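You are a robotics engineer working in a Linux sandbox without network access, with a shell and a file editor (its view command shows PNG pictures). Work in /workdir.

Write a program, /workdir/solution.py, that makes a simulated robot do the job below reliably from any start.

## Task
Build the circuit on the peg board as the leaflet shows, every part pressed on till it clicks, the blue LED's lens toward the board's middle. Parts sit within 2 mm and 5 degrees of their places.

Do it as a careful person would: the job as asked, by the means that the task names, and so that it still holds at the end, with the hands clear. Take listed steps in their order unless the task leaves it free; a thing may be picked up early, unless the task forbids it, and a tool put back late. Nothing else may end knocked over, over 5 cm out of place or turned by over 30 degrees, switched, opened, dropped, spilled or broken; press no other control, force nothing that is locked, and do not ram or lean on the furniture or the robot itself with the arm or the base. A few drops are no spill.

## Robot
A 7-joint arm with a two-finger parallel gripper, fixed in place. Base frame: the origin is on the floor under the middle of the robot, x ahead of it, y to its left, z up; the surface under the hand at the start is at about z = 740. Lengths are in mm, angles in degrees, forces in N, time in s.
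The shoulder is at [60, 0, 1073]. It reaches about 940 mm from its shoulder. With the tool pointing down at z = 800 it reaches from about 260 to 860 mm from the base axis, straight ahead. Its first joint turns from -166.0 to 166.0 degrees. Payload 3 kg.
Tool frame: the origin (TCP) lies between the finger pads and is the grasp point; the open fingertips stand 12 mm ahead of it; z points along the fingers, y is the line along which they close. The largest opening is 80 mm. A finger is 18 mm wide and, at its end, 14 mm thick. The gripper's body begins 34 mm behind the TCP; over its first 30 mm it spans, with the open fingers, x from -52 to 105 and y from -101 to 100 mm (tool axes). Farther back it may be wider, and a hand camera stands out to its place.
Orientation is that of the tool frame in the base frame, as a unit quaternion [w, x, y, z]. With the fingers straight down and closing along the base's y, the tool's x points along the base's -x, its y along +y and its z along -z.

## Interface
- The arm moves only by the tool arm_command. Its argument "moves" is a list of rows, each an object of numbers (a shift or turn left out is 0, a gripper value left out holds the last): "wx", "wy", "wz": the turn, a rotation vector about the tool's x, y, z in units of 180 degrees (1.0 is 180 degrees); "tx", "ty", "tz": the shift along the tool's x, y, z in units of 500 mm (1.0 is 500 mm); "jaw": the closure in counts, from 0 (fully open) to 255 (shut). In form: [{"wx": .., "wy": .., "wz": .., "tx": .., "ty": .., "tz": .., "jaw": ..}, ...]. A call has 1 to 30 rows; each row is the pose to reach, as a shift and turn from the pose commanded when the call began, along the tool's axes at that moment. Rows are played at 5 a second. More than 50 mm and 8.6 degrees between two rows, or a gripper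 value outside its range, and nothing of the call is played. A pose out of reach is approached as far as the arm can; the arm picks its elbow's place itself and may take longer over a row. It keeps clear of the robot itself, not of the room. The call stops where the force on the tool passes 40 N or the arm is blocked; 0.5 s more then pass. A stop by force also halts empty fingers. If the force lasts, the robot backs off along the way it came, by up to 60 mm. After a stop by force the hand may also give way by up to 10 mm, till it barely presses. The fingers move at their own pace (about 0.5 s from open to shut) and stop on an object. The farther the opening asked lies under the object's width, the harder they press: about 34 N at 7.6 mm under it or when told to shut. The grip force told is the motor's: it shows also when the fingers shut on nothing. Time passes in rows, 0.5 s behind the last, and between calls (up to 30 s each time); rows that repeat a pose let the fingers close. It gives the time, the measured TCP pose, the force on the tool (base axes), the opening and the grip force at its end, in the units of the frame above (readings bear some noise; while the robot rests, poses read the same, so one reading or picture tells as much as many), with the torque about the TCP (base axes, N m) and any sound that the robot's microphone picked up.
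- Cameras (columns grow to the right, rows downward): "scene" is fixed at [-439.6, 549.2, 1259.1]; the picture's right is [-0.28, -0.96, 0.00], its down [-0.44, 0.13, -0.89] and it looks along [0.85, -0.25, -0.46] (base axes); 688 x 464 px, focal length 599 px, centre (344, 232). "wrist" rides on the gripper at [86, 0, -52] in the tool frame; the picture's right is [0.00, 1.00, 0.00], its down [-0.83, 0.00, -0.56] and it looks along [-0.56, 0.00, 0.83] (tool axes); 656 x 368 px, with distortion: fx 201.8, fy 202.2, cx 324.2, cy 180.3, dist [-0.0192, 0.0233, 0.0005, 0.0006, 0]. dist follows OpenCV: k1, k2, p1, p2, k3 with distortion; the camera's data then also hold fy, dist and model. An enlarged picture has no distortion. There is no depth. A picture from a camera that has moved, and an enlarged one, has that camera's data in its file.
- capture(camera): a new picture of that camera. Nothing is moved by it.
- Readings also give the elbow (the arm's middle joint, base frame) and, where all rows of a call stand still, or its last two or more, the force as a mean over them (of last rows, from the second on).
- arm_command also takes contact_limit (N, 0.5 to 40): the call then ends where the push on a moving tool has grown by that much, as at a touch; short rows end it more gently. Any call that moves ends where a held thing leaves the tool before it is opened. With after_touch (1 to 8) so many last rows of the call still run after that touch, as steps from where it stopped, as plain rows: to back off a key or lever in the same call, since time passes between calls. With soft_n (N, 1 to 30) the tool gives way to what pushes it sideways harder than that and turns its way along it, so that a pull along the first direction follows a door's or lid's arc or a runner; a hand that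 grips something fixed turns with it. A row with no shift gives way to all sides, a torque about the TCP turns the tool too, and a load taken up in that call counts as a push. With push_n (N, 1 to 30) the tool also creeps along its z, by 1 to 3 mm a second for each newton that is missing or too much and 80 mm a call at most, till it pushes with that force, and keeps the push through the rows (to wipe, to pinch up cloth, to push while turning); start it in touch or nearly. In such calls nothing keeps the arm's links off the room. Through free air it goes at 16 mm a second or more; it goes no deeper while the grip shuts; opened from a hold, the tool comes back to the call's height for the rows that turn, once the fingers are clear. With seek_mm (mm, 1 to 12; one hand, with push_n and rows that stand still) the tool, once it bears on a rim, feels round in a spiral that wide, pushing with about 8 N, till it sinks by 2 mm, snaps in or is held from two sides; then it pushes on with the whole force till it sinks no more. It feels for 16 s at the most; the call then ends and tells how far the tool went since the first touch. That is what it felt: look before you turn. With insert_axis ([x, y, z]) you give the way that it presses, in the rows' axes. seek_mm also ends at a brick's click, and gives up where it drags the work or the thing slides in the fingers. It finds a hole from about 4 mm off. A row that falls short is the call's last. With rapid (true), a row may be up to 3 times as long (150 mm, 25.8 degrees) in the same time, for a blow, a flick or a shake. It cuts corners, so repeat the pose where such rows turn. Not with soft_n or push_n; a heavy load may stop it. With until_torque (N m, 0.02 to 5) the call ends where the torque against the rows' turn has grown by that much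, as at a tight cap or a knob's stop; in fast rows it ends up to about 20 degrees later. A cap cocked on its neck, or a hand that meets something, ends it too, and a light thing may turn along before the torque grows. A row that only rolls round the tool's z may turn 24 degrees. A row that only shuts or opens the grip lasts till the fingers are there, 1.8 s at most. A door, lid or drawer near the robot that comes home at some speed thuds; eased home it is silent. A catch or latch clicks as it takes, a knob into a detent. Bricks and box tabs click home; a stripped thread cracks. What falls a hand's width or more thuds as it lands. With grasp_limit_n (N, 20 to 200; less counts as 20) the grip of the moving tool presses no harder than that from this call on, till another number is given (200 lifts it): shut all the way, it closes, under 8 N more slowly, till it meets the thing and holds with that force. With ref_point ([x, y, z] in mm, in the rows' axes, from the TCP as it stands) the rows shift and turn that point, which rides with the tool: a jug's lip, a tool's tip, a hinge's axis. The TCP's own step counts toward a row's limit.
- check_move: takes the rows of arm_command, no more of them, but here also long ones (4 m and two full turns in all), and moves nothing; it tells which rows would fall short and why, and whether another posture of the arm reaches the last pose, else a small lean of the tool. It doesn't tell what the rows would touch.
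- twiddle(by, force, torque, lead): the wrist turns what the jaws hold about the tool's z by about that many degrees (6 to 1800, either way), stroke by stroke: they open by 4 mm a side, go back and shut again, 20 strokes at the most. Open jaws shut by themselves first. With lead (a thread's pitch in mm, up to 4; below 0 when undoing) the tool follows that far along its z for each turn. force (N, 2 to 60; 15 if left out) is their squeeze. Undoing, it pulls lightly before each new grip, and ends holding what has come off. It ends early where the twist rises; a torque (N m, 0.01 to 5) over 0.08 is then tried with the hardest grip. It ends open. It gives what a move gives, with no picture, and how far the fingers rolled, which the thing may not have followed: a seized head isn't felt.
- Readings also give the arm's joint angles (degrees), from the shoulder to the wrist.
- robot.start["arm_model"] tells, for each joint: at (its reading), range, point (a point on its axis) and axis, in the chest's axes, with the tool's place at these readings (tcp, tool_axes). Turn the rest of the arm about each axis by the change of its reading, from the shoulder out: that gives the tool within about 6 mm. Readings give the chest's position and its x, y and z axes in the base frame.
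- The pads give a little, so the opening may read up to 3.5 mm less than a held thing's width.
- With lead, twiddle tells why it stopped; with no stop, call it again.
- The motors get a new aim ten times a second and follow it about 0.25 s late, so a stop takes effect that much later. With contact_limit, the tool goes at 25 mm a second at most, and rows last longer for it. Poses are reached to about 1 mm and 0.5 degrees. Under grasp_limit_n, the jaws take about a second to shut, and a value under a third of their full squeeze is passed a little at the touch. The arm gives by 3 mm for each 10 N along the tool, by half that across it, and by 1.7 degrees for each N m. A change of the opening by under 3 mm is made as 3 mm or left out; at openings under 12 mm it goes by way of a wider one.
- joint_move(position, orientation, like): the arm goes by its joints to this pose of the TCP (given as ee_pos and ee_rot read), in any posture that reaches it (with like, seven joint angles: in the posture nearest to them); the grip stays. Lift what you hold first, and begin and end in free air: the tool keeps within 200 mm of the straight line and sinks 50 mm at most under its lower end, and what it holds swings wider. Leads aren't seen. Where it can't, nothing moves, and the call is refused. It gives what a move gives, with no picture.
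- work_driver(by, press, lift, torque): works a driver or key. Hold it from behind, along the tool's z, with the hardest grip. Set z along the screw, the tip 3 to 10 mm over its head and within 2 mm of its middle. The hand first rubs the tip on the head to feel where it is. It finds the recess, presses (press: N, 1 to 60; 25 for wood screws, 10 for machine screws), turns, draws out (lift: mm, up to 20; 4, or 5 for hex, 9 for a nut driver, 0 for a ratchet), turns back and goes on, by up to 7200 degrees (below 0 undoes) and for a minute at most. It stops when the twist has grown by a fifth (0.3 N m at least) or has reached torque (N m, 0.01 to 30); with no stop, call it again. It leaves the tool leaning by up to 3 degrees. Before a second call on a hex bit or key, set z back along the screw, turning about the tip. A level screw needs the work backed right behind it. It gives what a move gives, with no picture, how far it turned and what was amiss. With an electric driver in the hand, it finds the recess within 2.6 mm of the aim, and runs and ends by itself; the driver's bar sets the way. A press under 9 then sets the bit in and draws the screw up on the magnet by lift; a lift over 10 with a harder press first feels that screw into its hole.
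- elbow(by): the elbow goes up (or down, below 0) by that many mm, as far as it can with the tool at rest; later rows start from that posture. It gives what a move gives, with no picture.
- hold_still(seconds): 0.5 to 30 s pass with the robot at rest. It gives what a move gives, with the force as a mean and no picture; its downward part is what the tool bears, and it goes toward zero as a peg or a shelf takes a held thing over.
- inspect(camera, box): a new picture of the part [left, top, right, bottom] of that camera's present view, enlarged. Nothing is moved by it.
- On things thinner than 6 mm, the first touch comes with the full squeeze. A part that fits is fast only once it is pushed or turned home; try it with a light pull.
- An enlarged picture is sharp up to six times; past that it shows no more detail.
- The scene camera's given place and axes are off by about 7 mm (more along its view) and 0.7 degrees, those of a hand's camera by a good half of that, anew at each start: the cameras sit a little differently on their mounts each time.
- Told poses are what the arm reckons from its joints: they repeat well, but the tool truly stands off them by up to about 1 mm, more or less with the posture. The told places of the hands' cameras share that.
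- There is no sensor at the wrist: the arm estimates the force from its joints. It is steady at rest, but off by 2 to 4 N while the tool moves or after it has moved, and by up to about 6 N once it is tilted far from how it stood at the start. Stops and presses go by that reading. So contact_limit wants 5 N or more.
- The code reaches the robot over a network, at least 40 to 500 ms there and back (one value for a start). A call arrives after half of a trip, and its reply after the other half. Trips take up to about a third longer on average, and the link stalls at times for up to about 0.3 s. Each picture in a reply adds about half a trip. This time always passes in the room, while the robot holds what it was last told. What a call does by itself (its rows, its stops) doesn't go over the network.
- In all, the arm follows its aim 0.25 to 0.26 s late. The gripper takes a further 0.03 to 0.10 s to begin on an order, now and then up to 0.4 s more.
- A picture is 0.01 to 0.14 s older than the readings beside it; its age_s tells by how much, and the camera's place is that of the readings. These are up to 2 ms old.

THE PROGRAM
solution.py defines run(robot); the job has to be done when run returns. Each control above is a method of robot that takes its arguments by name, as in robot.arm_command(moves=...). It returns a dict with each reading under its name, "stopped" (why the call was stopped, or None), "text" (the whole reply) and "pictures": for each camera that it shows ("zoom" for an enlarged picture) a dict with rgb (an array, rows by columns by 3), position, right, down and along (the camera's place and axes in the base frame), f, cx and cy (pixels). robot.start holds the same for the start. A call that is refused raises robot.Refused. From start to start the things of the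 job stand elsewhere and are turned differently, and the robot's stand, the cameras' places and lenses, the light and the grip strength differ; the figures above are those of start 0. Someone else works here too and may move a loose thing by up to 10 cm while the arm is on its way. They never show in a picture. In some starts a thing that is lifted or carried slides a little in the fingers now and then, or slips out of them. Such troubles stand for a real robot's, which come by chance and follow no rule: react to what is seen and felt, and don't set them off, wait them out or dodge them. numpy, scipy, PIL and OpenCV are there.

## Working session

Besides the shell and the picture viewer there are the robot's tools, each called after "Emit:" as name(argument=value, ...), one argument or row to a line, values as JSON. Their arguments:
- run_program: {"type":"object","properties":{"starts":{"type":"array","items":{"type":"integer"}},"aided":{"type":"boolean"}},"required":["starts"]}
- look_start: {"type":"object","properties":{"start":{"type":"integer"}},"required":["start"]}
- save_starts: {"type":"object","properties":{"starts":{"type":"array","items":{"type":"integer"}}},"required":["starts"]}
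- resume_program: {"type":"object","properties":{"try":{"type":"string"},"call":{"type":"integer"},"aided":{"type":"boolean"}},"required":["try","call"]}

Start 0 reads:
time: 0.0
ee_pos: [449.8, 217.9, 1052.8]
ee_rot: [0.0, 0.0, 1.0, 0.0]
ft_force: [0.0, 0.0, 0.0]
torque: [0.0, 0.0, 0.0]
opening: 80.1
gripper_force: 0.0
joint angles: [28.7, -16.1, 0.5, 139.1, 0.1, 57.1, 29.1]
elbow: [51.8, -3.1, 1399.1]
chest position: [0.0, -0.2, 1073.0]
chest axes: [[1.0, 0.0002, 0.0], [-0.0002, 1.0, 0.0], [0.0, 0.0, 1.0]]
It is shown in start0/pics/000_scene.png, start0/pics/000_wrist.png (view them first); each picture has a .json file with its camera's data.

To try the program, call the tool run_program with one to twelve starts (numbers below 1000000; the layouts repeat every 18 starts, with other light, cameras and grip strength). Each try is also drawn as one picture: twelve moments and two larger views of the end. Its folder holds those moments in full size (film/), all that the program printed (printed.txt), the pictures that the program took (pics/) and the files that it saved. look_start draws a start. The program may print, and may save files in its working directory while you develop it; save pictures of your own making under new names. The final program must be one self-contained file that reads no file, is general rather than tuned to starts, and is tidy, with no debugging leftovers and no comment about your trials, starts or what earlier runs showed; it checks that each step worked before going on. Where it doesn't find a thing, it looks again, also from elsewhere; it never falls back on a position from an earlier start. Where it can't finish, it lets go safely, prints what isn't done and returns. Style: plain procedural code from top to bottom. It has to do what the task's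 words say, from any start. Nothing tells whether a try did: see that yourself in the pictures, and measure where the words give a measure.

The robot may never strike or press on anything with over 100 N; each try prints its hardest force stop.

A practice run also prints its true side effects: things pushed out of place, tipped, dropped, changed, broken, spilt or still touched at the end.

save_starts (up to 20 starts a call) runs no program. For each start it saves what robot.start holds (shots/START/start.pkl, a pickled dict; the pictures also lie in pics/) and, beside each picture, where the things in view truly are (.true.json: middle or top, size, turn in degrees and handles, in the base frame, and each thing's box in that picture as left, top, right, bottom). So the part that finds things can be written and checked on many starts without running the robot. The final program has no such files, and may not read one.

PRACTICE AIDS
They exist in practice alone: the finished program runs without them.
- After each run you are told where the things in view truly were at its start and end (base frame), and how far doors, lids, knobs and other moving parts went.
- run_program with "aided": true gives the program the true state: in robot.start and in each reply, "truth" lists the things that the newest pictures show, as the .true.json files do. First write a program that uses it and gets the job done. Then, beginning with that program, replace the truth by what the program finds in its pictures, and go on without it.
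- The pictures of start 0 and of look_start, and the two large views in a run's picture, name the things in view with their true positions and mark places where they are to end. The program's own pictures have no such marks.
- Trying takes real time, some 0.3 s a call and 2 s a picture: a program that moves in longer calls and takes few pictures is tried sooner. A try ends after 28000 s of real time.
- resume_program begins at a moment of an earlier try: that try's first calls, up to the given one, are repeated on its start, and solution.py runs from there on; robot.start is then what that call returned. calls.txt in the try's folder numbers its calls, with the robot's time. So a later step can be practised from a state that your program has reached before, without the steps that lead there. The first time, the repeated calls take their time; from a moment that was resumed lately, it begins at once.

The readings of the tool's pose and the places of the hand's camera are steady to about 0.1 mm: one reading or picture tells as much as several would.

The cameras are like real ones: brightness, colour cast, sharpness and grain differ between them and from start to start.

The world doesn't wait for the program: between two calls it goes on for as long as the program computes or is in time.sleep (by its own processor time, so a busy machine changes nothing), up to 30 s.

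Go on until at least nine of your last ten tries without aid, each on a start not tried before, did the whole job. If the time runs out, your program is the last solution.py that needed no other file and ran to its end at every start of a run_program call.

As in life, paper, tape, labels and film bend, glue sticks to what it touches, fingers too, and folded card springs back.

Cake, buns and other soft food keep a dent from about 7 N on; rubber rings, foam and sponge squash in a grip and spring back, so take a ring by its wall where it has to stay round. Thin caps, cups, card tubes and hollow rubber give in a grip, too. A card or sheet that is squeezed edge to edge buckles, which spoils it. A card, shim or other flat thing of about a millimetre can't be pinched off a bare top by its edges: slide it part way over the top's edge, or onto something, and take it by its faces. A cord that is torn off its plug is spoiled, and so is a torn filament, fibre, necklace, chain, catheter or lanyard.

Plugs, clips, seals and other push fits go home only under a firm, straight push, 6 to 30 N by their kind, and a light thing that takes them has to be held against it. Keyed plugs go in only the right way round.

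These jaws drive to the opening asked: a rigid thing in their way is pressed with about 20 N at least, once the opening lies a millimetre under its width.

```bash
cd /workdir; ls -laR . | head -50; cat start0/pics/*.json; nproc; free -g; python3 -c "import cv2, scipy, numpy; print(cv2.__version__, scipy.__version__, numpy.__version__)"
```

```text
.:
total 16
drwxr-xr-x  4 agent agent 4096 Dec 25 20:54 .
drwxr-xr-x 22 root  root  4096 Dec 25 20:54 ..
drwxr-xr-x  2 agent agent 4096 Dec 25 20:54 pics
drwxr-xr-x  3 agent agent 4096 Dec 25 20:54 start0

./pics:
total 8
drwxr-xr-x 2 agent agent 4096 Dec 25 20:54 .
drwxr-xr-x 4 agent agent 4096 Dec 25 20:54 ..

./start0:
total 12
drwxr-xr-x 3 agent agent 4096 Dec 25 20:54 .
drwxr-xr-x 4 agent agent 4096 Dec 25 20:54 ..
drwxr-xr-x 2 agent agent 4096 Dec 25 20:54 pics

./start0/pics:
total 892
drwxr-xr-x 2 agent agent   4096 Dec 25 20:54 .
drwxr-xr-x 3 agent agent   4096 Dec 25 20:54 ..
-rw-r--r-- 1 agent agent    197 Jan  1  1970 000_scene.json
-rw-r--r-- 1 agent agent 540165 Jan  1  1970 000_scene.png
-rw-r--r-- 1 agent agent    266 Jan  1  1970 000_wrist.json
-rw-r--r-- 1 agent agent 353788 Jan  1  1970 000_wrist.png
{"position": [-439.6, 549.2, 1259.1], "right": [-0.285, -0.9585, 0.0], "down": [-0.4444, 0.1321, -0.8861], "along": [0.8493, -0.2525, -0.4636], "f": 598.8, "cx": 344.0, "cy": 232.0, "age_s": 0.081}{"position": [363.9, 218.6, 1105.6], "right": [0.0, 1.0, -0.0008], "down": [0.827, 0.0004, 0.5621], "along": [0.5621, -0.0006, -0.827], "f": 201.8, "cx": 324.2, "cy": 180.3, "fy": 202.2, "dist": [-0.0192, 0.0233, 0.0005, 0.0006, 0], "model": "radial", "age_s": 0.02}2
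               total        used        free      shared  buff/cache   available
Mem:               3           0           3           0           0           3
Swap:              0           0           0
4.12.0 1.16.1 2.3.5
```

View /workdir/start0/pics/000_scene.png

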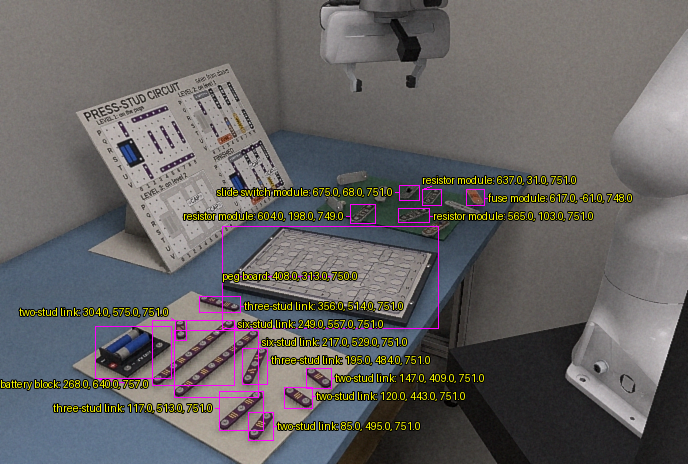

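View /workdir/start0/pics/000_wrist.png

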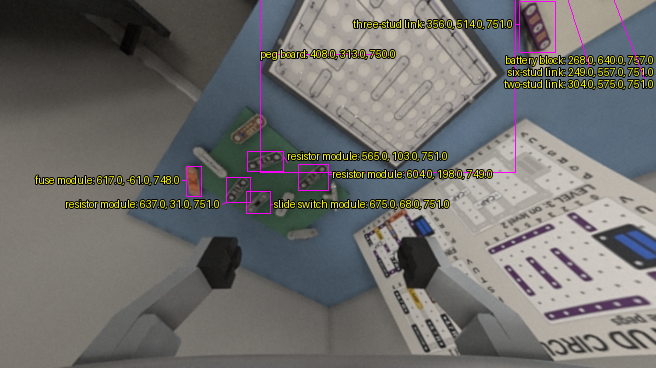

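Emit:
save_starts(
  starts=[0,1,2,3,4,5,6,7,8,9,10,11,12,13,14,15,16,17],
)

```text
shots/0: start.pkl, pics/000_scene.true.json, pics/000_wrist.true.json
shots/1: start.pkl, pics/000_scene.true.json, pics/000_wrist.true.json
shots/2: start.pkl, pics/000_scene.true.json, pics/000_wrist.true.json
shots/3: start.pkl, pics/000_scene.true.json, pics/000_wrist.true.json
shots/4: start.pkl, pics/000_scene.true.json, pics/000_wrist.true.json
shots/5: start.pkl, pics/000_scene.true.json, pics/000_wrist.true.json
shots/6: start.pkl, pics/000_scene.true.json, pics/000_wrist.true.json
shots/7: start.pkl, pics/000_scene.true.json, pics/000_wrist.true.json
shots/8: start.pkl, pics/000_scene.true.json, pics/000_wrist.true.json
shots/9: start.pkl, pics/000_scene.true.json, pics/000_wrist.true.json
shots/10: start.pkl, pics/000_scene.true.json, pics/000_wrist.true.json
shots/11: start.pkl, pics/000_scene.true.json, pics/000_wrist.true.json
shots/12: start.pkl, pics/000_scene.true.json, pics/000_wrist.true.json
shots/13: start.pkl, pics/000_scene.true.json, pics/000_wrist.true.json
shots/14: start.pkl, pics/000_scene.true.json, pics/000_wrist.true.json
shots/15: start.pkl, pics/000_scene.true.json, pics/000_wrist.true.json
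shots/16: start.pkl, pics/000_scene.true.json, pics/000_wrist.true.json
shots/17: start.pkl, pics/000_scene.true.json, pics/000_wrist.true.json
```

Emit:
look_start(
  start=1,
)

```text
time: 0.0
ee_pos: [394.6, -301.9, 984.1]
ee_rot: [0.001, 0.0, 1.0, 0.0]
ft_force: [0.0, 0.0, 0.0]
torque: [0.0, 0.0, 0.0]
opening: 80.0
gripper_force: 0.1
joint angles: [33.1, -33.1, -73.5, 141.1, -39.0, 56.3, -13.2]
elbow: [-24.9, -149.9, 1350.1]
chest position: [-0.2, -0.0, 1073.0]
chest axes: [[1.0, 0.0, 0.0], [0.0, 1.0, 0.0], [0.0, 0.0, 1.0]]
pictures: runs/002_start1/pics/000_scene.png, runs/002_start1/pics/000_wrist.png
```

```bash
cd /workdir; ls -R shots/0 runs; cat shots/0/pics/000_scene.true.json; echo; cat shots/0/pics/000_wrist.true.json; python3 -c "
import pickle
d=pickle.load(open('shots/0/start.pkl','rb'))
for k,v in d.items():
    if k!='pictures': print(k, v)
for k,v in d['pictures'].items():
    print(k, {a:(b if a!='rgb' else b.shape) for a,b in v.items()})
"
```

```text
runs:
002_start1

runs/002_start1:
pics

runs/002_start1/pics:
000_scene.json
000_scene.png
000_wrist.json
000_wrist.png

shots/0:
pics
start.pkl

shots/0/pics:
000_scene.json
000_scene.png
000_scene.true.json
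000_wrist.json
000_wrist.png
000_wrist.true.json
{"time_s": 0.0, "things": [{"name": "peg board", "centre": [408.0, 313.0, 750.0], "size": [310.0, 226.0, 20.0], "yaw": 54.0, "tilt": 0, "foot_top_z": [740.0, 759.0], "box": [222, 226, 438, 328]}, {"name": "battery block", "centre": [268.0, 640.0, 757.0], "size": [78.0, 63.0, 21.0], "yaw": -47.0, "tilt": 0, "foot_top_z": [746.0, 767.0], "box": [95, 326, 171, 378]}, {"name": "six-stud link", "centre": [249.0, 557.0, 751.0], "size": [154.0, 13.0, 10.0], "yaw": -47.0, "tilt": 0, "foot_top_z": [746.0, 756.0], "box": [152, 320, 234, 385]}, {"name": "six-stud link", "centre": [217.0, 529.0, 751.0], "size": [154.0, 13.0, 10.0], "yaw": -49.0, "tilt": 0, "foot_top_z": [746.0, 756.0], "box": [174, 330, 258, 397]}, {"name": "three-stud link", "centre": [356.0, 514.0, 751.0], "size": [70.0, 13.0, 10.0], "yaw": -131.0, "tilt": 0, "foot_top_z": [746.0, 756.0], "box": [199, 296, 240, 312]}, {"name": "three-stud link", "centre": [195.0, 484.0, 751.0], "size": [70.0, 13.0, 10.0], "yaw": 152.0, "tilt": 0, "foot_top_z": [746.0, 756.0], "box": [242, 348, 267, 384]}, {"name": "three-stud link", "centre": [117.0, 513.0, 751.0], "size": [70.0, 13.0, 10.0], "yaw": -50.0, "tilt": 0, "foot_top_z": [746.0, 756.0], "box": [219, 391, 263, 430]}, {"name": "two-stud link", "centre": [147.0, 409.0, 751.0], "size": [42.0, 13.0, 10.0], "yaw": -154.0, "tilt": 0, "foot_top_z": [746.0, 756.0], "box": [306, 368, 331, 388]}, {"name": "two-stud link", "centre": [85.0, 495.0, 751.0], "size": [42.0, 13.0, 10.0], "yaw": 140.0, "tilt": 0, "foot_top_z": [746.0, 756.0], "box": [248, 412, 273, 440]}, {"name": "two-stud link", "centre": [120.0, 443.0, 751.0], "size": [42.0, 13.0, 10.0], "yaw": 32.0, "tilt": 0, "foot_top_z": [746.0, 756.0], "box": [284, 387, 312, 408]}, {"name":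 "two-stud link", "centre": [304.0, 575.0, 751.0], "size": [42.0, 13.0, 10.0], "yaw": -1.0, "tilt": 0, "foot_top_z": [746.0, 756.0], "box": [175, 320, 186, 340]}, {"name": "slide switch module", "centre": [675.0, 68.0, 751.0], "size": [78.0, 22.0, 10.0], "yaw": -44.0, "tilt": 0, "foot_top_z": [746.0, 756.0], "box": [399, 185, 419, 200]}, {"name": "fuse module", "centre": [617.0, -61.0, 748.0], "size": [78.0, 22.0, 10.0], "yaw": -13.0, "tilt": 0, "foot_top_z": [743.0, 753.0], "box": [466, 189, 484, 205]}, {"name": "resistor module", "centre": [565.0, 103.0, 751.0], "size": [78.0, 22.0, 10.0], "yaw": -68.0, "tilt": 0, "foot_top_z": [746.0, 756.0], "box": [398, 208, 429, 222]}, {"name": "resistor module", "centre": [637.0, 31.0, 751.0], "size": [78.0, 22.0, 10.0], "yaw": -41.0, "tilt": 0, "foot_top_z": [746.0, 756.0], "box": [422, 189, 441, 205]}, {"name": "resistor module", "centre": [604.0, 198.0, 749.0], "size": [78.0, 22.0, 10.0], "yaw": -46.0, "tilt": 4, "foot_top_z": [742.0, 757.0], "box": [350, 204, 375, 223]}]}
{"time_s": 0.0, "things": [{"name": "peg board", "centre": [408.0, 313.0, 750.0], "size": [310.0, 226.0, 20.0], "yaw": 54.0, "tilt": 0, "foot_top_z": [740.0, 759.0], "box": [260, -59, 515, 172]}, {"name": "battery block", "centre": [268.0, 640.0, 757.0], "size": [78.0, 63.0, 21.0], "yaw": -47.0, "tilt": 0, "foot_top_z": [746.0, 767.0], "box": [690, -146, 875, -36]}, {"name": "six-stud link", "centre": [249.0, 557.0, 751.0], "size": [154.0, 13.0, 10.0], "yaw": -47.0, "tilt": 0, "foot_top_z": [746.0, 756.0], "box": [558, -77, 621, -30]}, {"name": "six-stud link", "centre": [217.0, 529.0, 751.0], "size": [154.0, 13.0, 10.0], "yaw": -49.0, "tilt": 0, "foot_top_z": [746.0, 756.0]}, {"name": "three-stud link", "centre": [356.0, 514.0, 751.0], "size": [70.0, 13.0, 10.0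], "yaw": -131.0, "tilt": 0, "foot_top_z": [746.0, 756.0], "box": [519, 1, 555, 52]}, {"name": "three-stud link", "centre": [195.0, 484.0, 751.0], "size": [70.0, 13.0, 10.0], "yaw": 152.0, "tilt": 0, "foot_top_z": [746.0, 756.0]}, {"name": "three-stud link", "centre": [117.0, 513.0, 751.0], "size": [70.0, 13.0, 10.0], "yaw": -50.0, "tilt": 0, "foot_top_z": [746.0, 756.0]}, {"name": "two-stud link", "centre": [147.0, 409.0, 751.0], "size": [42.0, 13.0, 10.0], "yaw": -154.0, "tilt": 0, "foot_top_z": [746.0, 756.0]}, {"name": "two-stud link", "centre": [85.0, 495.0, 751.0], "size": [42.0, 13.0, 10.0], "yaw": 140.0, "tilt": 0, "foot_top_z": [746.0, 756.0]}, {"name": "two-stud link", "centre": [120.0, 443.0, 751.0], "size": [42.0, 13.0, 10.0], "yaw": 32.0, "tilt": 0, "foot_top_z": [746.0, 756.0]}, {"name": "two-stud link", "centre": [304.0, 575.0, 751.0], "size": [42.0, 13.0, 10.0], "yaw": -1.0, "tilt": 0, "foot_top_z": [746.0, 756.0], "box": [609, -87, 679, -12]}, {"name": "slide switch module", "centre": [675.0, 68.0, 751.0], "size": [78.0, 22.0, 10.0], "yaw": -44.0, "tilt": 0, "foot_top_z": [746.0, 756.0], "box": [246, 191, 270, 213]}, {"name": "fuse module", "centre": [617.0, -61.0, 748.0], "size": [78.0, 22.0, 10.0], "yaw": -13.0, "tilt": 0, "foot_top_z": [743.0, 753.0], "box": [186, 166, 201, 196]}, {"name": "resistor module", "centre": [565.0, 103.0, 751.0], "size": [78.0, 22.0, 10.0], "yaw": -68.0, "tilt": 0, "foot_top_z": [746.0, 756.0], "box": [247, 151, 283, 171]}, {"name": "resistor module", "centre": [637.0, 31.0, 751.0], "size": [78.0, 22.0, 10.0], "yaw": -41.0, "tilt": 0, "foot_top_z": [746.0, 756.0], "box": [226, 177, 250, 202]}, {"name": "resistor module", "centre": [604.0, 198.0, 749.0], "size": [78.0, 22.0, 10.0], "yaw": -46.0, "tilt": 4, "foot_top_z": [742.0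, 757.0], "box": [298, 164, 328, 190]}]}stopped None
text time: 0.0
ee_pos: [449.8, 217.9, 1052.8]
ee_rot: [0.0, 0.0, 1.0, 0.0]
ft_force: [0.0, 0.0, 0.0]
torque: [0.0, 0.0, 0.0]
opening: 80.1
gripper_force: 0.0
joint angles: [28.7, -16.1, 0.5, 139.1, 0.1, 57.1, 29.1]
elbow: [51.8, -3.1, 1399.1]
chest position: [0.0, -0.2, 1073.0]
chest axes: [[1.0, 0.0002, 0.0], [-0.0002, 1.0, 0.0], [0.0, 0.0, 1.0]]
time 0.0
ee_pos [449.8, 217.9, 1052.8]
ee_rot [0.0, 0.0, 1.0, 0.0]
ft_force [0.0, 0.0, 0.0]
torque [0.0, 0.0, 0.0]
opening 80.1
gripper_force 0.0
joint angles [28.7, -16.1, 0.5, 139.1, 0.1, 57.1, 29.1]
elbow [51.8, -3.1, 1399.1]
chest position [0.0, -0.2, 1073.0]
chest axes [[1.0, 0.0002, 0.0], [-0.0002, 1.0, 0.0], [0.0, 0.0, 1.0]]
arm_model {'at': [28.72, -16.11, 0.46, 139.07, 0.12, 57.06, 29.08], 'range': [[-164.0, 164.0], [-99.0, 99.0], [-164.0, 164.0], [6.0, 174.0], [-164.0, 164.0], [-33.0, 179.0], [-209.0, 119.0]], 'point': [[60.0, 0.0, 0.0], [60.0, 0.0, 0.0], [-16.9, -42.1, 303.6], [52.3, -3.5, 326.5], [373.0, 175.1, 186.8], [373.0, 175.1, 186.8], [449.9, 217.9, 79.7]], 'axis': [[0.0, 0.0, 1.0], [-0.4806, 0.877, 0.0], [-0.2433, -0.1333, 0.9607], [-0.4873, 0.8732, -0.0022], [0.7332, 0.4078, -0.5441], [-0.4863, 0.8738, -0.0004], [-0.0002, -0.0006, -1.0]], 'slides': [False, False, False, False, False, False, False], 'tcp': [449.8, 217.8, -20.3], 'tool_axes': [[-1.0, -0.0002, 0.0002], [-0.0002, 1.0, -0.0006], [-0.0002, -0.0006, -1.0]]}
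scene {'position': array([-439.6,  549.2, 1259.1]), 'right': array([-0.285 , -0.9585,  0.    ]), 'down': array([-0.4444,  0.1321, -0.8861]), 'along': array([ 0.8493, -0.2525, -0.4636]), 'f': 598.8, 'cx': 344.0, 'cy': 232.0, 'age_s': 0.081, 'rgb': (464, 688, 3)}
wrist {'position': array([ 363.9,  218.6, 1105.6]), 'right': array([ 0.e+00,  1.e+00, -8.e-04]), 'down': array([8.270e-01, 4.000e-04, 5.621e-01]), 'along': array([ 5.621e-01, -6.000e-04, -8.270e-01]), 'f': 201.8, 'cx': 324.2, 'cy': 180.3, 'fy': 202.2, 'dist': array([-0.0192,  0.0233,  0.0005,  0.0006,  0.    ]), 'model': 'radial', 'age_s': 0.02, 'rgb': (368, 656, 3)}
```

View /workdir/runs/002_start1/pics/000_scene.png

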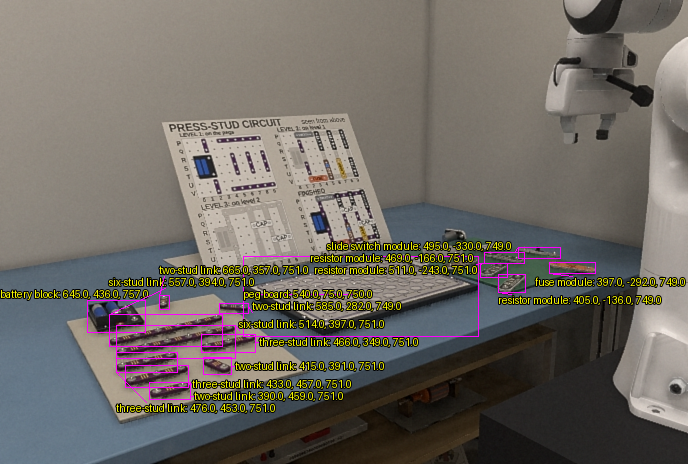

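View /workdir/runs/002_start1/pics/000_wrist.png

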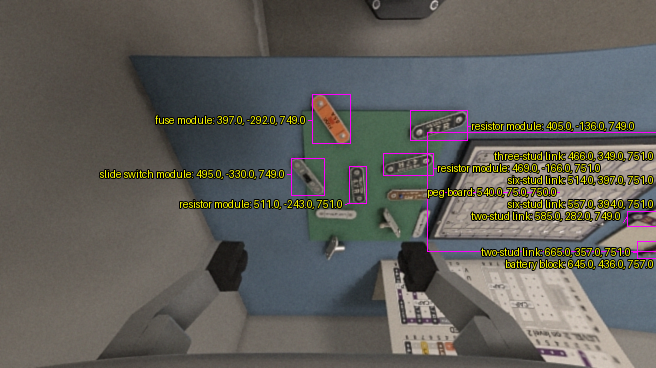

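```bash
cd /workdir; mkdir -p view; python3 -c "
import pickle, numpy as np, cv2
ims=[];ws=[]
for s in range(18):
    d=pickle.load(open(f'shots/{s}/start.pkl','rb'))
    im=d['pictures']['scene']['rgb'][:,:,::-1].copy()
    w=d['pictures']['wrist']['rgb'][:,:,::-1].copy()
    print(s, im.shape, w.shape, d['ee_pos'], d['ee_rot'], d['chest position'], d['pictures']['scene']['position'], d['pictures']['scene']['f'], d['pictures']['wrist']['f'], d['pictures']['wrist']['position']-np.array(d['ee_pos']), d['pictures']['wrist']['along'], d['joint angles'])
    cv2.putText(im,str(s),(10,30),0,1,(0,255,255),2)
    cv2.putText(w,str(s),(10,30),0,1,(0,255,255),2)
    ims.append(cv2.resize(im,(688,464)));ws.append(cv2.resize(w,(656,368)))
for k in range(3):
    cv2.imwrite(f'view/sc{k}.png',np.vstack([np.hstack(ims[6*k+3*r:6*k+3*r+3]) for r in range(2)]))
    cv2.imwrite(f'view/wr{k}.png',np.vstack([np.hstack(ws[6*k+3*r:6*k+3*r+3]) for r in range(2)]))
"
python3 -c "
import json
for s in range(18):
    t=json.load(open(f'/workdir/shots/{s}/pics/000_scene.true.json'))['things']
    print(s,len(t),[(x['name'],x['centre'],x['yaw'],x['foot_top_z']) for x in t if x['name'] in('peg board','battery block')], sorted(set(x['name'] for x in t)))
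"
```

```text
0 (464, 688, 3) (368, 656, 3) [449.8, 217.9, 1052.8] [0.0, 0.0, 1.0, 0.0] [0.0, -0.2, 1073.0] [-439.6  549.2 1259.1] 598.8 201.8 [-85.9   0.7  52.8] [ 5.621e-01 -6.000e-04 -8.270e-01] [28.7, -16.1, 0.5, 139.1, 0.1, 57.1, 29.1]
1 (464, 688, 3) (368, 656, 3) [394.6, -301.9, 984.1] [0.001, 0.0, 1.0, 0.0] [-0.2, -0.0, 1073.0] [-241.3  697.6 1083.8] 637.4 201.8 [-87.   -0.5  52.8] [ 5.633e-01 -2.000e-04 -8.263e-01] [33.1, -33.1, -73.5, 141.1, -39.0, 56.3, -13.2]
2 (464, 688, 3) (368, 656, 3) [492.5, 225.9, 989.1] [0.0, 0.0, 1.0, 0.0] [-0.1, 0.0, 1073.0] [-441.3  749.  1267.9] 608.9 201.8 [-85.8  -0.8  53. ] [ 5.635e-01  3.000e-04 -8.261e-01] [27.5, -3.9, 0.1, 136.3, 0.0, 47.7, 27.6]
3 (464, 688, 3) (368, 656, 3) [300.1, -274.7, 1008.0] [0.0, 0.001, 1.0, 0.001] [0.1, 0.1, 1072.9] [ 328.   857.4 1305. ] 537.0 201.8 [-86.9   0.   52.5] [ 5.608e-01  1.000e-04 -8.280e-01] [-45.8, -27.8, -3.1, 156.5, -1.8, 51.3, -47.4]
4 (464, 688, 3) (368, 656, 3) [23.0, 486.8, 1049.9] [0.0, -0.001, 1.0, 0.001] [0.0, 0.0, 1072.9] [-497.1  628.4 1193.8] 635.6 201.8 [-86.5   0.6  53.1] [ 0.5616  0.0012 -0.8274] [52.3, -11.6, 40.7, 131.8, 9.0, 57.3, 87.4]
5 (464, 688, 3) (368, 656, 3) [124.3, 378.9, 1079.9] [0.0, 0.0, 1.0, 0.0] [0.1, 0.1, 1072.8] [-502.   446.4 1159.4] 637.4 201.8 [-86.8   0.8  53. ] [ 0.5622 -0.0009 -0.827 ] [78.7, -29.3, 1.5, 146.5, 0.9, 62.9, 79.6]
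6 (464, 688, 3) (368, 656, 3) [388.1, 222.1, 1035.3] [0.0, 0.0, 1.0, 0.0] [0.0, 0.1, 1073.3] [-512.1  598.4 1101. ] 607.3 201.8 [-85.5   0.3  53.2] [ 5.614e-01 -1.000e-04 -8.276e-01] [33.8, -24.1, 0.2, 149.1, 0.1, 55.0, 34.0]
7 (464, 688, 3) (368, 656, 3) [423.3, 130.4, 1064.9] [-0.001, 0.001, 1.0, 0.0] [0.1, 0.1, 1072.9] [-468.3  454.5 1187.8] 569.7 201.8 [-86.    0.5  52.8] [ 0.5603 -0.0015 -0.8283] [19.1, -28.1, 0.6, 147.8, 0.4, 60.4, 19.6]
8 (464, 688, 3) (368, 656, 3) [130.2, 540.3, 1008.3] [0.0, 0.0, 1.0, 0.0] [0.0, 0.1, 1073.0] [-568.1  664.4 1183.1] 589.0 201.8 [-86.9   0.1  52.8] [ 0.5624 -0.0013 -0.8269] [82.4, 3.6, 0.2, 123.9, 0.0, 52.6, 82.5]
9 (464, 688, 3) (368, 656, 3) [526.1, 62.7, 991.6] [0.0, -0.001, 1.0, 0.0] [0.1, -0.0, 1073.1] [-518.   822.7 1151.8] 633.1 201.8 [-85.8  -0.5  52.9] [ 5.617e-01  3.000e-04 -8.274e-01] [7.2, -7.0, 0.5, 139.4, 0.1, 47.6, 7.5]
10 (464, 688, 3) (368, 656, 3) [120.9, 536.0, 1085.5] [0.0, -0.001, 1.0, 0.001] [0.0, -0.1, 1073.0] [-522.9  643.8 1246.7] 637.4 201.8 [-86.5   0.3  52.8] [ 0.5627  0.0031 -0.8267] [82.0, -2.1, 1.5, 118.9, 0.1, 63.1, 83.4]
11 (464, 688, 3) (368, 656, 3) [551.5, 15.3, 1039.2] [0.0, -0.001, 1.0, -0.001] [0.3, 0.1, 1073.1] [-517.7  704.4 1276.8] 618.4 201.8 [-85.9  -0.7  52.8] [ 0.5633 -0.0011 -0.8262] [1.2, -7.4, 0.6, 132.1, 0.0, 55.3, 1.7]
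12 (464, 688, 3) (368, 656, 3) [40.6, 464.1, 1027.4] [0.0, 0.0, 1.0, 0.001] [0.1, 0.1, 1073.2] [-546.5  709.3 1092.6] 637.4 201.8 [-86.4   0.6  53.2] [ 5.625e-01  4.000e-04 -8.267e-01] [54.4, -14.0, 37.1, 137.9, 10.5, 53.7, 84.4]
13 (464, 688, 3) (368, 656, 3) [194.5, 499.6, 1089.3] [0.0, -0.001, 1.0, 0.0] [-0.1, -0.2, 1072.8] [-425.2  750.4 1060.2] 604.5 201.8 [-85.6  -0.6  52.7] [ 5.618e-01  5.000e-04 -8.273e-01] [73.9, -6.0, 0.9, 122.8, 0.1, 63.2, 74.8]
14 (464, 688, 3) (368, 656, 3) [425.2, 230.3, 1023.1] [0.0, 0.0, 1.0, 0.0] [-0.1, -0.1, 1073.0] [-541.7  714.3 1163.3] 605.5 201.8 [-86.2   0.5  53.1] [ 0.5637  0.0014 -0.826 ] [31.5, -16.5, 0.7, 144.1, 0.3, 52.4, 32.0]
15 (464, 688, 3) (368, 656, 3) [395.2, 281.6, 1009.6] [0.0, 0.0, 1.0, 0.0] [0.1, 0.0, 1073.0] [-1275.1   742.4  1237.9] 637.4 201.8 [-85.6   0.7  53. ] [ 5.628e-01  5.000e-04 -8.266e-01] [39.3, -14.2, 0.7, 144.1, 0.2, 50.0, 39.9]
16 (464, 688, 3) (368, 656, 3) [520.4, 35.0, 1027.6] [0.0, 0.0, 1.0, 0.0] [-0.1, -0.0, 1073.0] [-447.7  795.2 1146.3] 627.3 201.8 [-87.5   0.1  53. ] [ 0.5625 -0.0016 -0.8269] [4.3, -11.7, 0.1, 138.6, 0.0, 53.0, 4.3]
17 (464, 688, 3) (368, 656, 3) [510.8, 188.4, 1035.8] [0.0, 0.0, 1.0, 0.0] [-0.1, -0.1, 1073.0] [-415.7  815.  1088.5] 625.6 201.8 [-87.   -0.3  52.8] [ 0.5614  0.0014 -0.8276] [22.5, -7.7, 0.2, 132.9, 0.0, 54.8, 22.6]
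0 16 [('peg board', [408.0, 313.0, 750.0], 54.0, [740.0, 759.0]), ('battery block', [268.0, 640.0, 757.0], -47.0, [746.0, 767.0])] ['battery block', 'fuse module', 'peg board', 'resistor module', 'six-stud link', 'slide switch module', 'three-stud link', 'two-stud link']
1 16 [('peg board', [540.0, 75.0, 750.0], -90.0, [740.0, 759.0]), ('battery block', [645.0, 436.0, 757.0], -6.0, [746.0, 767.0])] ['battery block', 'fuse module', 'peg board', 'resistor module', 'six-stud link', 'slide switch module', 'three-stud link', 'two-stud link']
2 16 [('peg board', [372.0, 437.0, 750.0], -139.0, [740.0, 759.0]), ('battery block', [204.0, 760.0, 757.0], -39.0, [746.0, 767.0])] ['battery block', 'fuse module', 'peg board', 'resistor module', 'six-stud link', 'slide switch module', 'three-stud link', 'two-stud link']
3 16 [('peg board', [561.0, 32.0, 750.0], -89.0, [740.0, 759.0]), ('battery block', [634.0, 400.0, 757.0], 87.0, [746.0, 767.0])] ['battery block', 'fuse module', 'peg board', 'resistor module', 'six-stud link', 'slide switch module', 'three-stud link', 'two-stud link']
4 16 [('peg board', [409.0, 456.0, 750.0], -48.0, [740.0, 759.0]), ('battery block', [289.0, 700.0, 757.0], 85.0, [746.0, 767.0])] ['battery block', 'fuse module', 'peg board', 'resistor module', 'six-stud link', 'slide switch module', 'three-stud link', 'two-stud link']
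5 16 [('peg board', [438.0, 295.0, 750.0], 39.0, [740.0, 759.0]), ('battery block', [264.0, 685.0, 757.0], 59.0, [746.0, 767.0])] ['battery block', 'fuse module', 'peg board', 'resistor module', 'six-stud link', 'slide switch module', 'three-stud link', 'two-stud link']
6 16 [('peg board', [417.0, 444.0, 750.0], -45.0, [740.0, 759.0]), ('battery block', [241.0, 724.0, 757.0], 51.0, [746.0, 767.0])] ['battery block', 'fuse module', 'peg board', 'resistor module', 'six-stud link', 'slide switch module', 'three-stud link', 'two-stud link']
7 16 [('peg board', [501.0, 446.0, 750.0], -46.0, [740.0, 759.0]), ('battery block', [279.0, 755.0, 757.0], -132.0, [746.0, 767.0])] ['battery block', 'fuse module', 'peg board', 'resistor module', 'six-stud link', 'slide switch module', 'three-stud link', 'two-stud link']
8 16 [('peg board', [418.0, 440.0, 750.0], -42.0, [740.0, 759.0]), ('battery block', [225.0, 791.0, 757.0], 9.0, [746.0, 767.0])] ['battery block', 'fuse module', 'peg board', 'resistor module', 'six-stud link', 'slide switch module', 'three-stud link', 'two-stud link']
9 16 [('peg board', [350.0, 442.0, 750.0], -132.0, [740.0, 759.0]), ('battery block', [201.0, 830.0, 755.0], 146.0, [739.0, 770.0])] ['battery block', 'fuse module', 'peg board', 'resistor module', 'six-stud link', 'slide switch module', 'three-stud link', 'two-stud link']
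10 16 [('peg board', [412.0, 384.0, 750.0], -46.0, [740.0, 759.0]), ('battery block', [317.0, 608.0, 757.0], 20.0, [746.0, 767.0])] ['battery block', 'fuse module', 'peg board', 'resistor module', 'six-stud link', 'slide switch module', 'three-stud link', 'two-stud link']
11 16 [('peg board', [358.0, 475.0, 750.0], -46.0, [740.0, 759.0]), ('battery block', [159.0, 796.0, 757.0], -81.0, [746.0, 767.0])] ['battery block', 'fuse module', 'peg board', 'resistor module', 'six-stud link', 'slide switch module', 'three-stud link', 'two-stud link']
12 16 [('peg board', [355.0, 455.0, 750.0], -133.0, [740.0, 759.0]), ('battery block', [207.0, 764.0, 757.0], -147.0, [746.0, 767.0])] ['battery block', 'fuse module', 'peg board', 'resistor module', 'six-stud link', 'slide switch module', 'three-stud link', 'two-stud link']
13 16 [('peg board', [470.0, 364.0, 750.0], -45.0, [740.0, 759.0]), ('battery block', [293.0, 725.0, 757.0], -112.0, [746.0, 767.0])] ['battery block', 'blue led module', 'fuse module', 'peg board', 'resistor module', 'six-stud link', 'slide switch module', 'three-stud link', 'two-stud link']
14 16 [('peg board', [399.0, 435.0, 750.0], -45.0, [740.0, 759.0]), ('battery block', [223.0, 782.0, 757.0], -87.0, [746.0, 767.0])] ['battery block', 'fuse module', 'peg board', 'resistor module', 'six-stud link', 'slide switch module', 'three-stud link', 'two-stud link']
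15 16 [('peg board', [391.0, 438.0, 750.0], -144.0, [740.0, 759.0]), ('battery block', [208.0, 760.0, 757.0], -44.0, [746.0, 767.0])] ['battery block', 'fuse module', 'peg board', 'resistor module', 'six-stud link', 'slide switch module', 'three-stud link', 'two-stud link']
16 16 [('peg board', [440.0, 489.0, 750.0], -46.0, [740.0, 759.0]), ('battery block', [244.0, 801.0, 757.0], -41.0, [746.0, 767.0])] ['battery block', 'fuse module', 'peg board', 'resistor module', 'six-stud link', 'slide switch module', 'three-stud link', 'two-stud link']
17 16 [('peg board', [465.0, 477.0, 750.0], -146.0, [740.0, 759.0]), ('battery block', [272.0, 833.0, 757.0], -45.0, [746.0, 767.0])] ['battery block', 'fuse module', 'peg board', 'resistor module', 'six-stud link', 'slide switch module', 'three-stud link', 'two-stud link']
```

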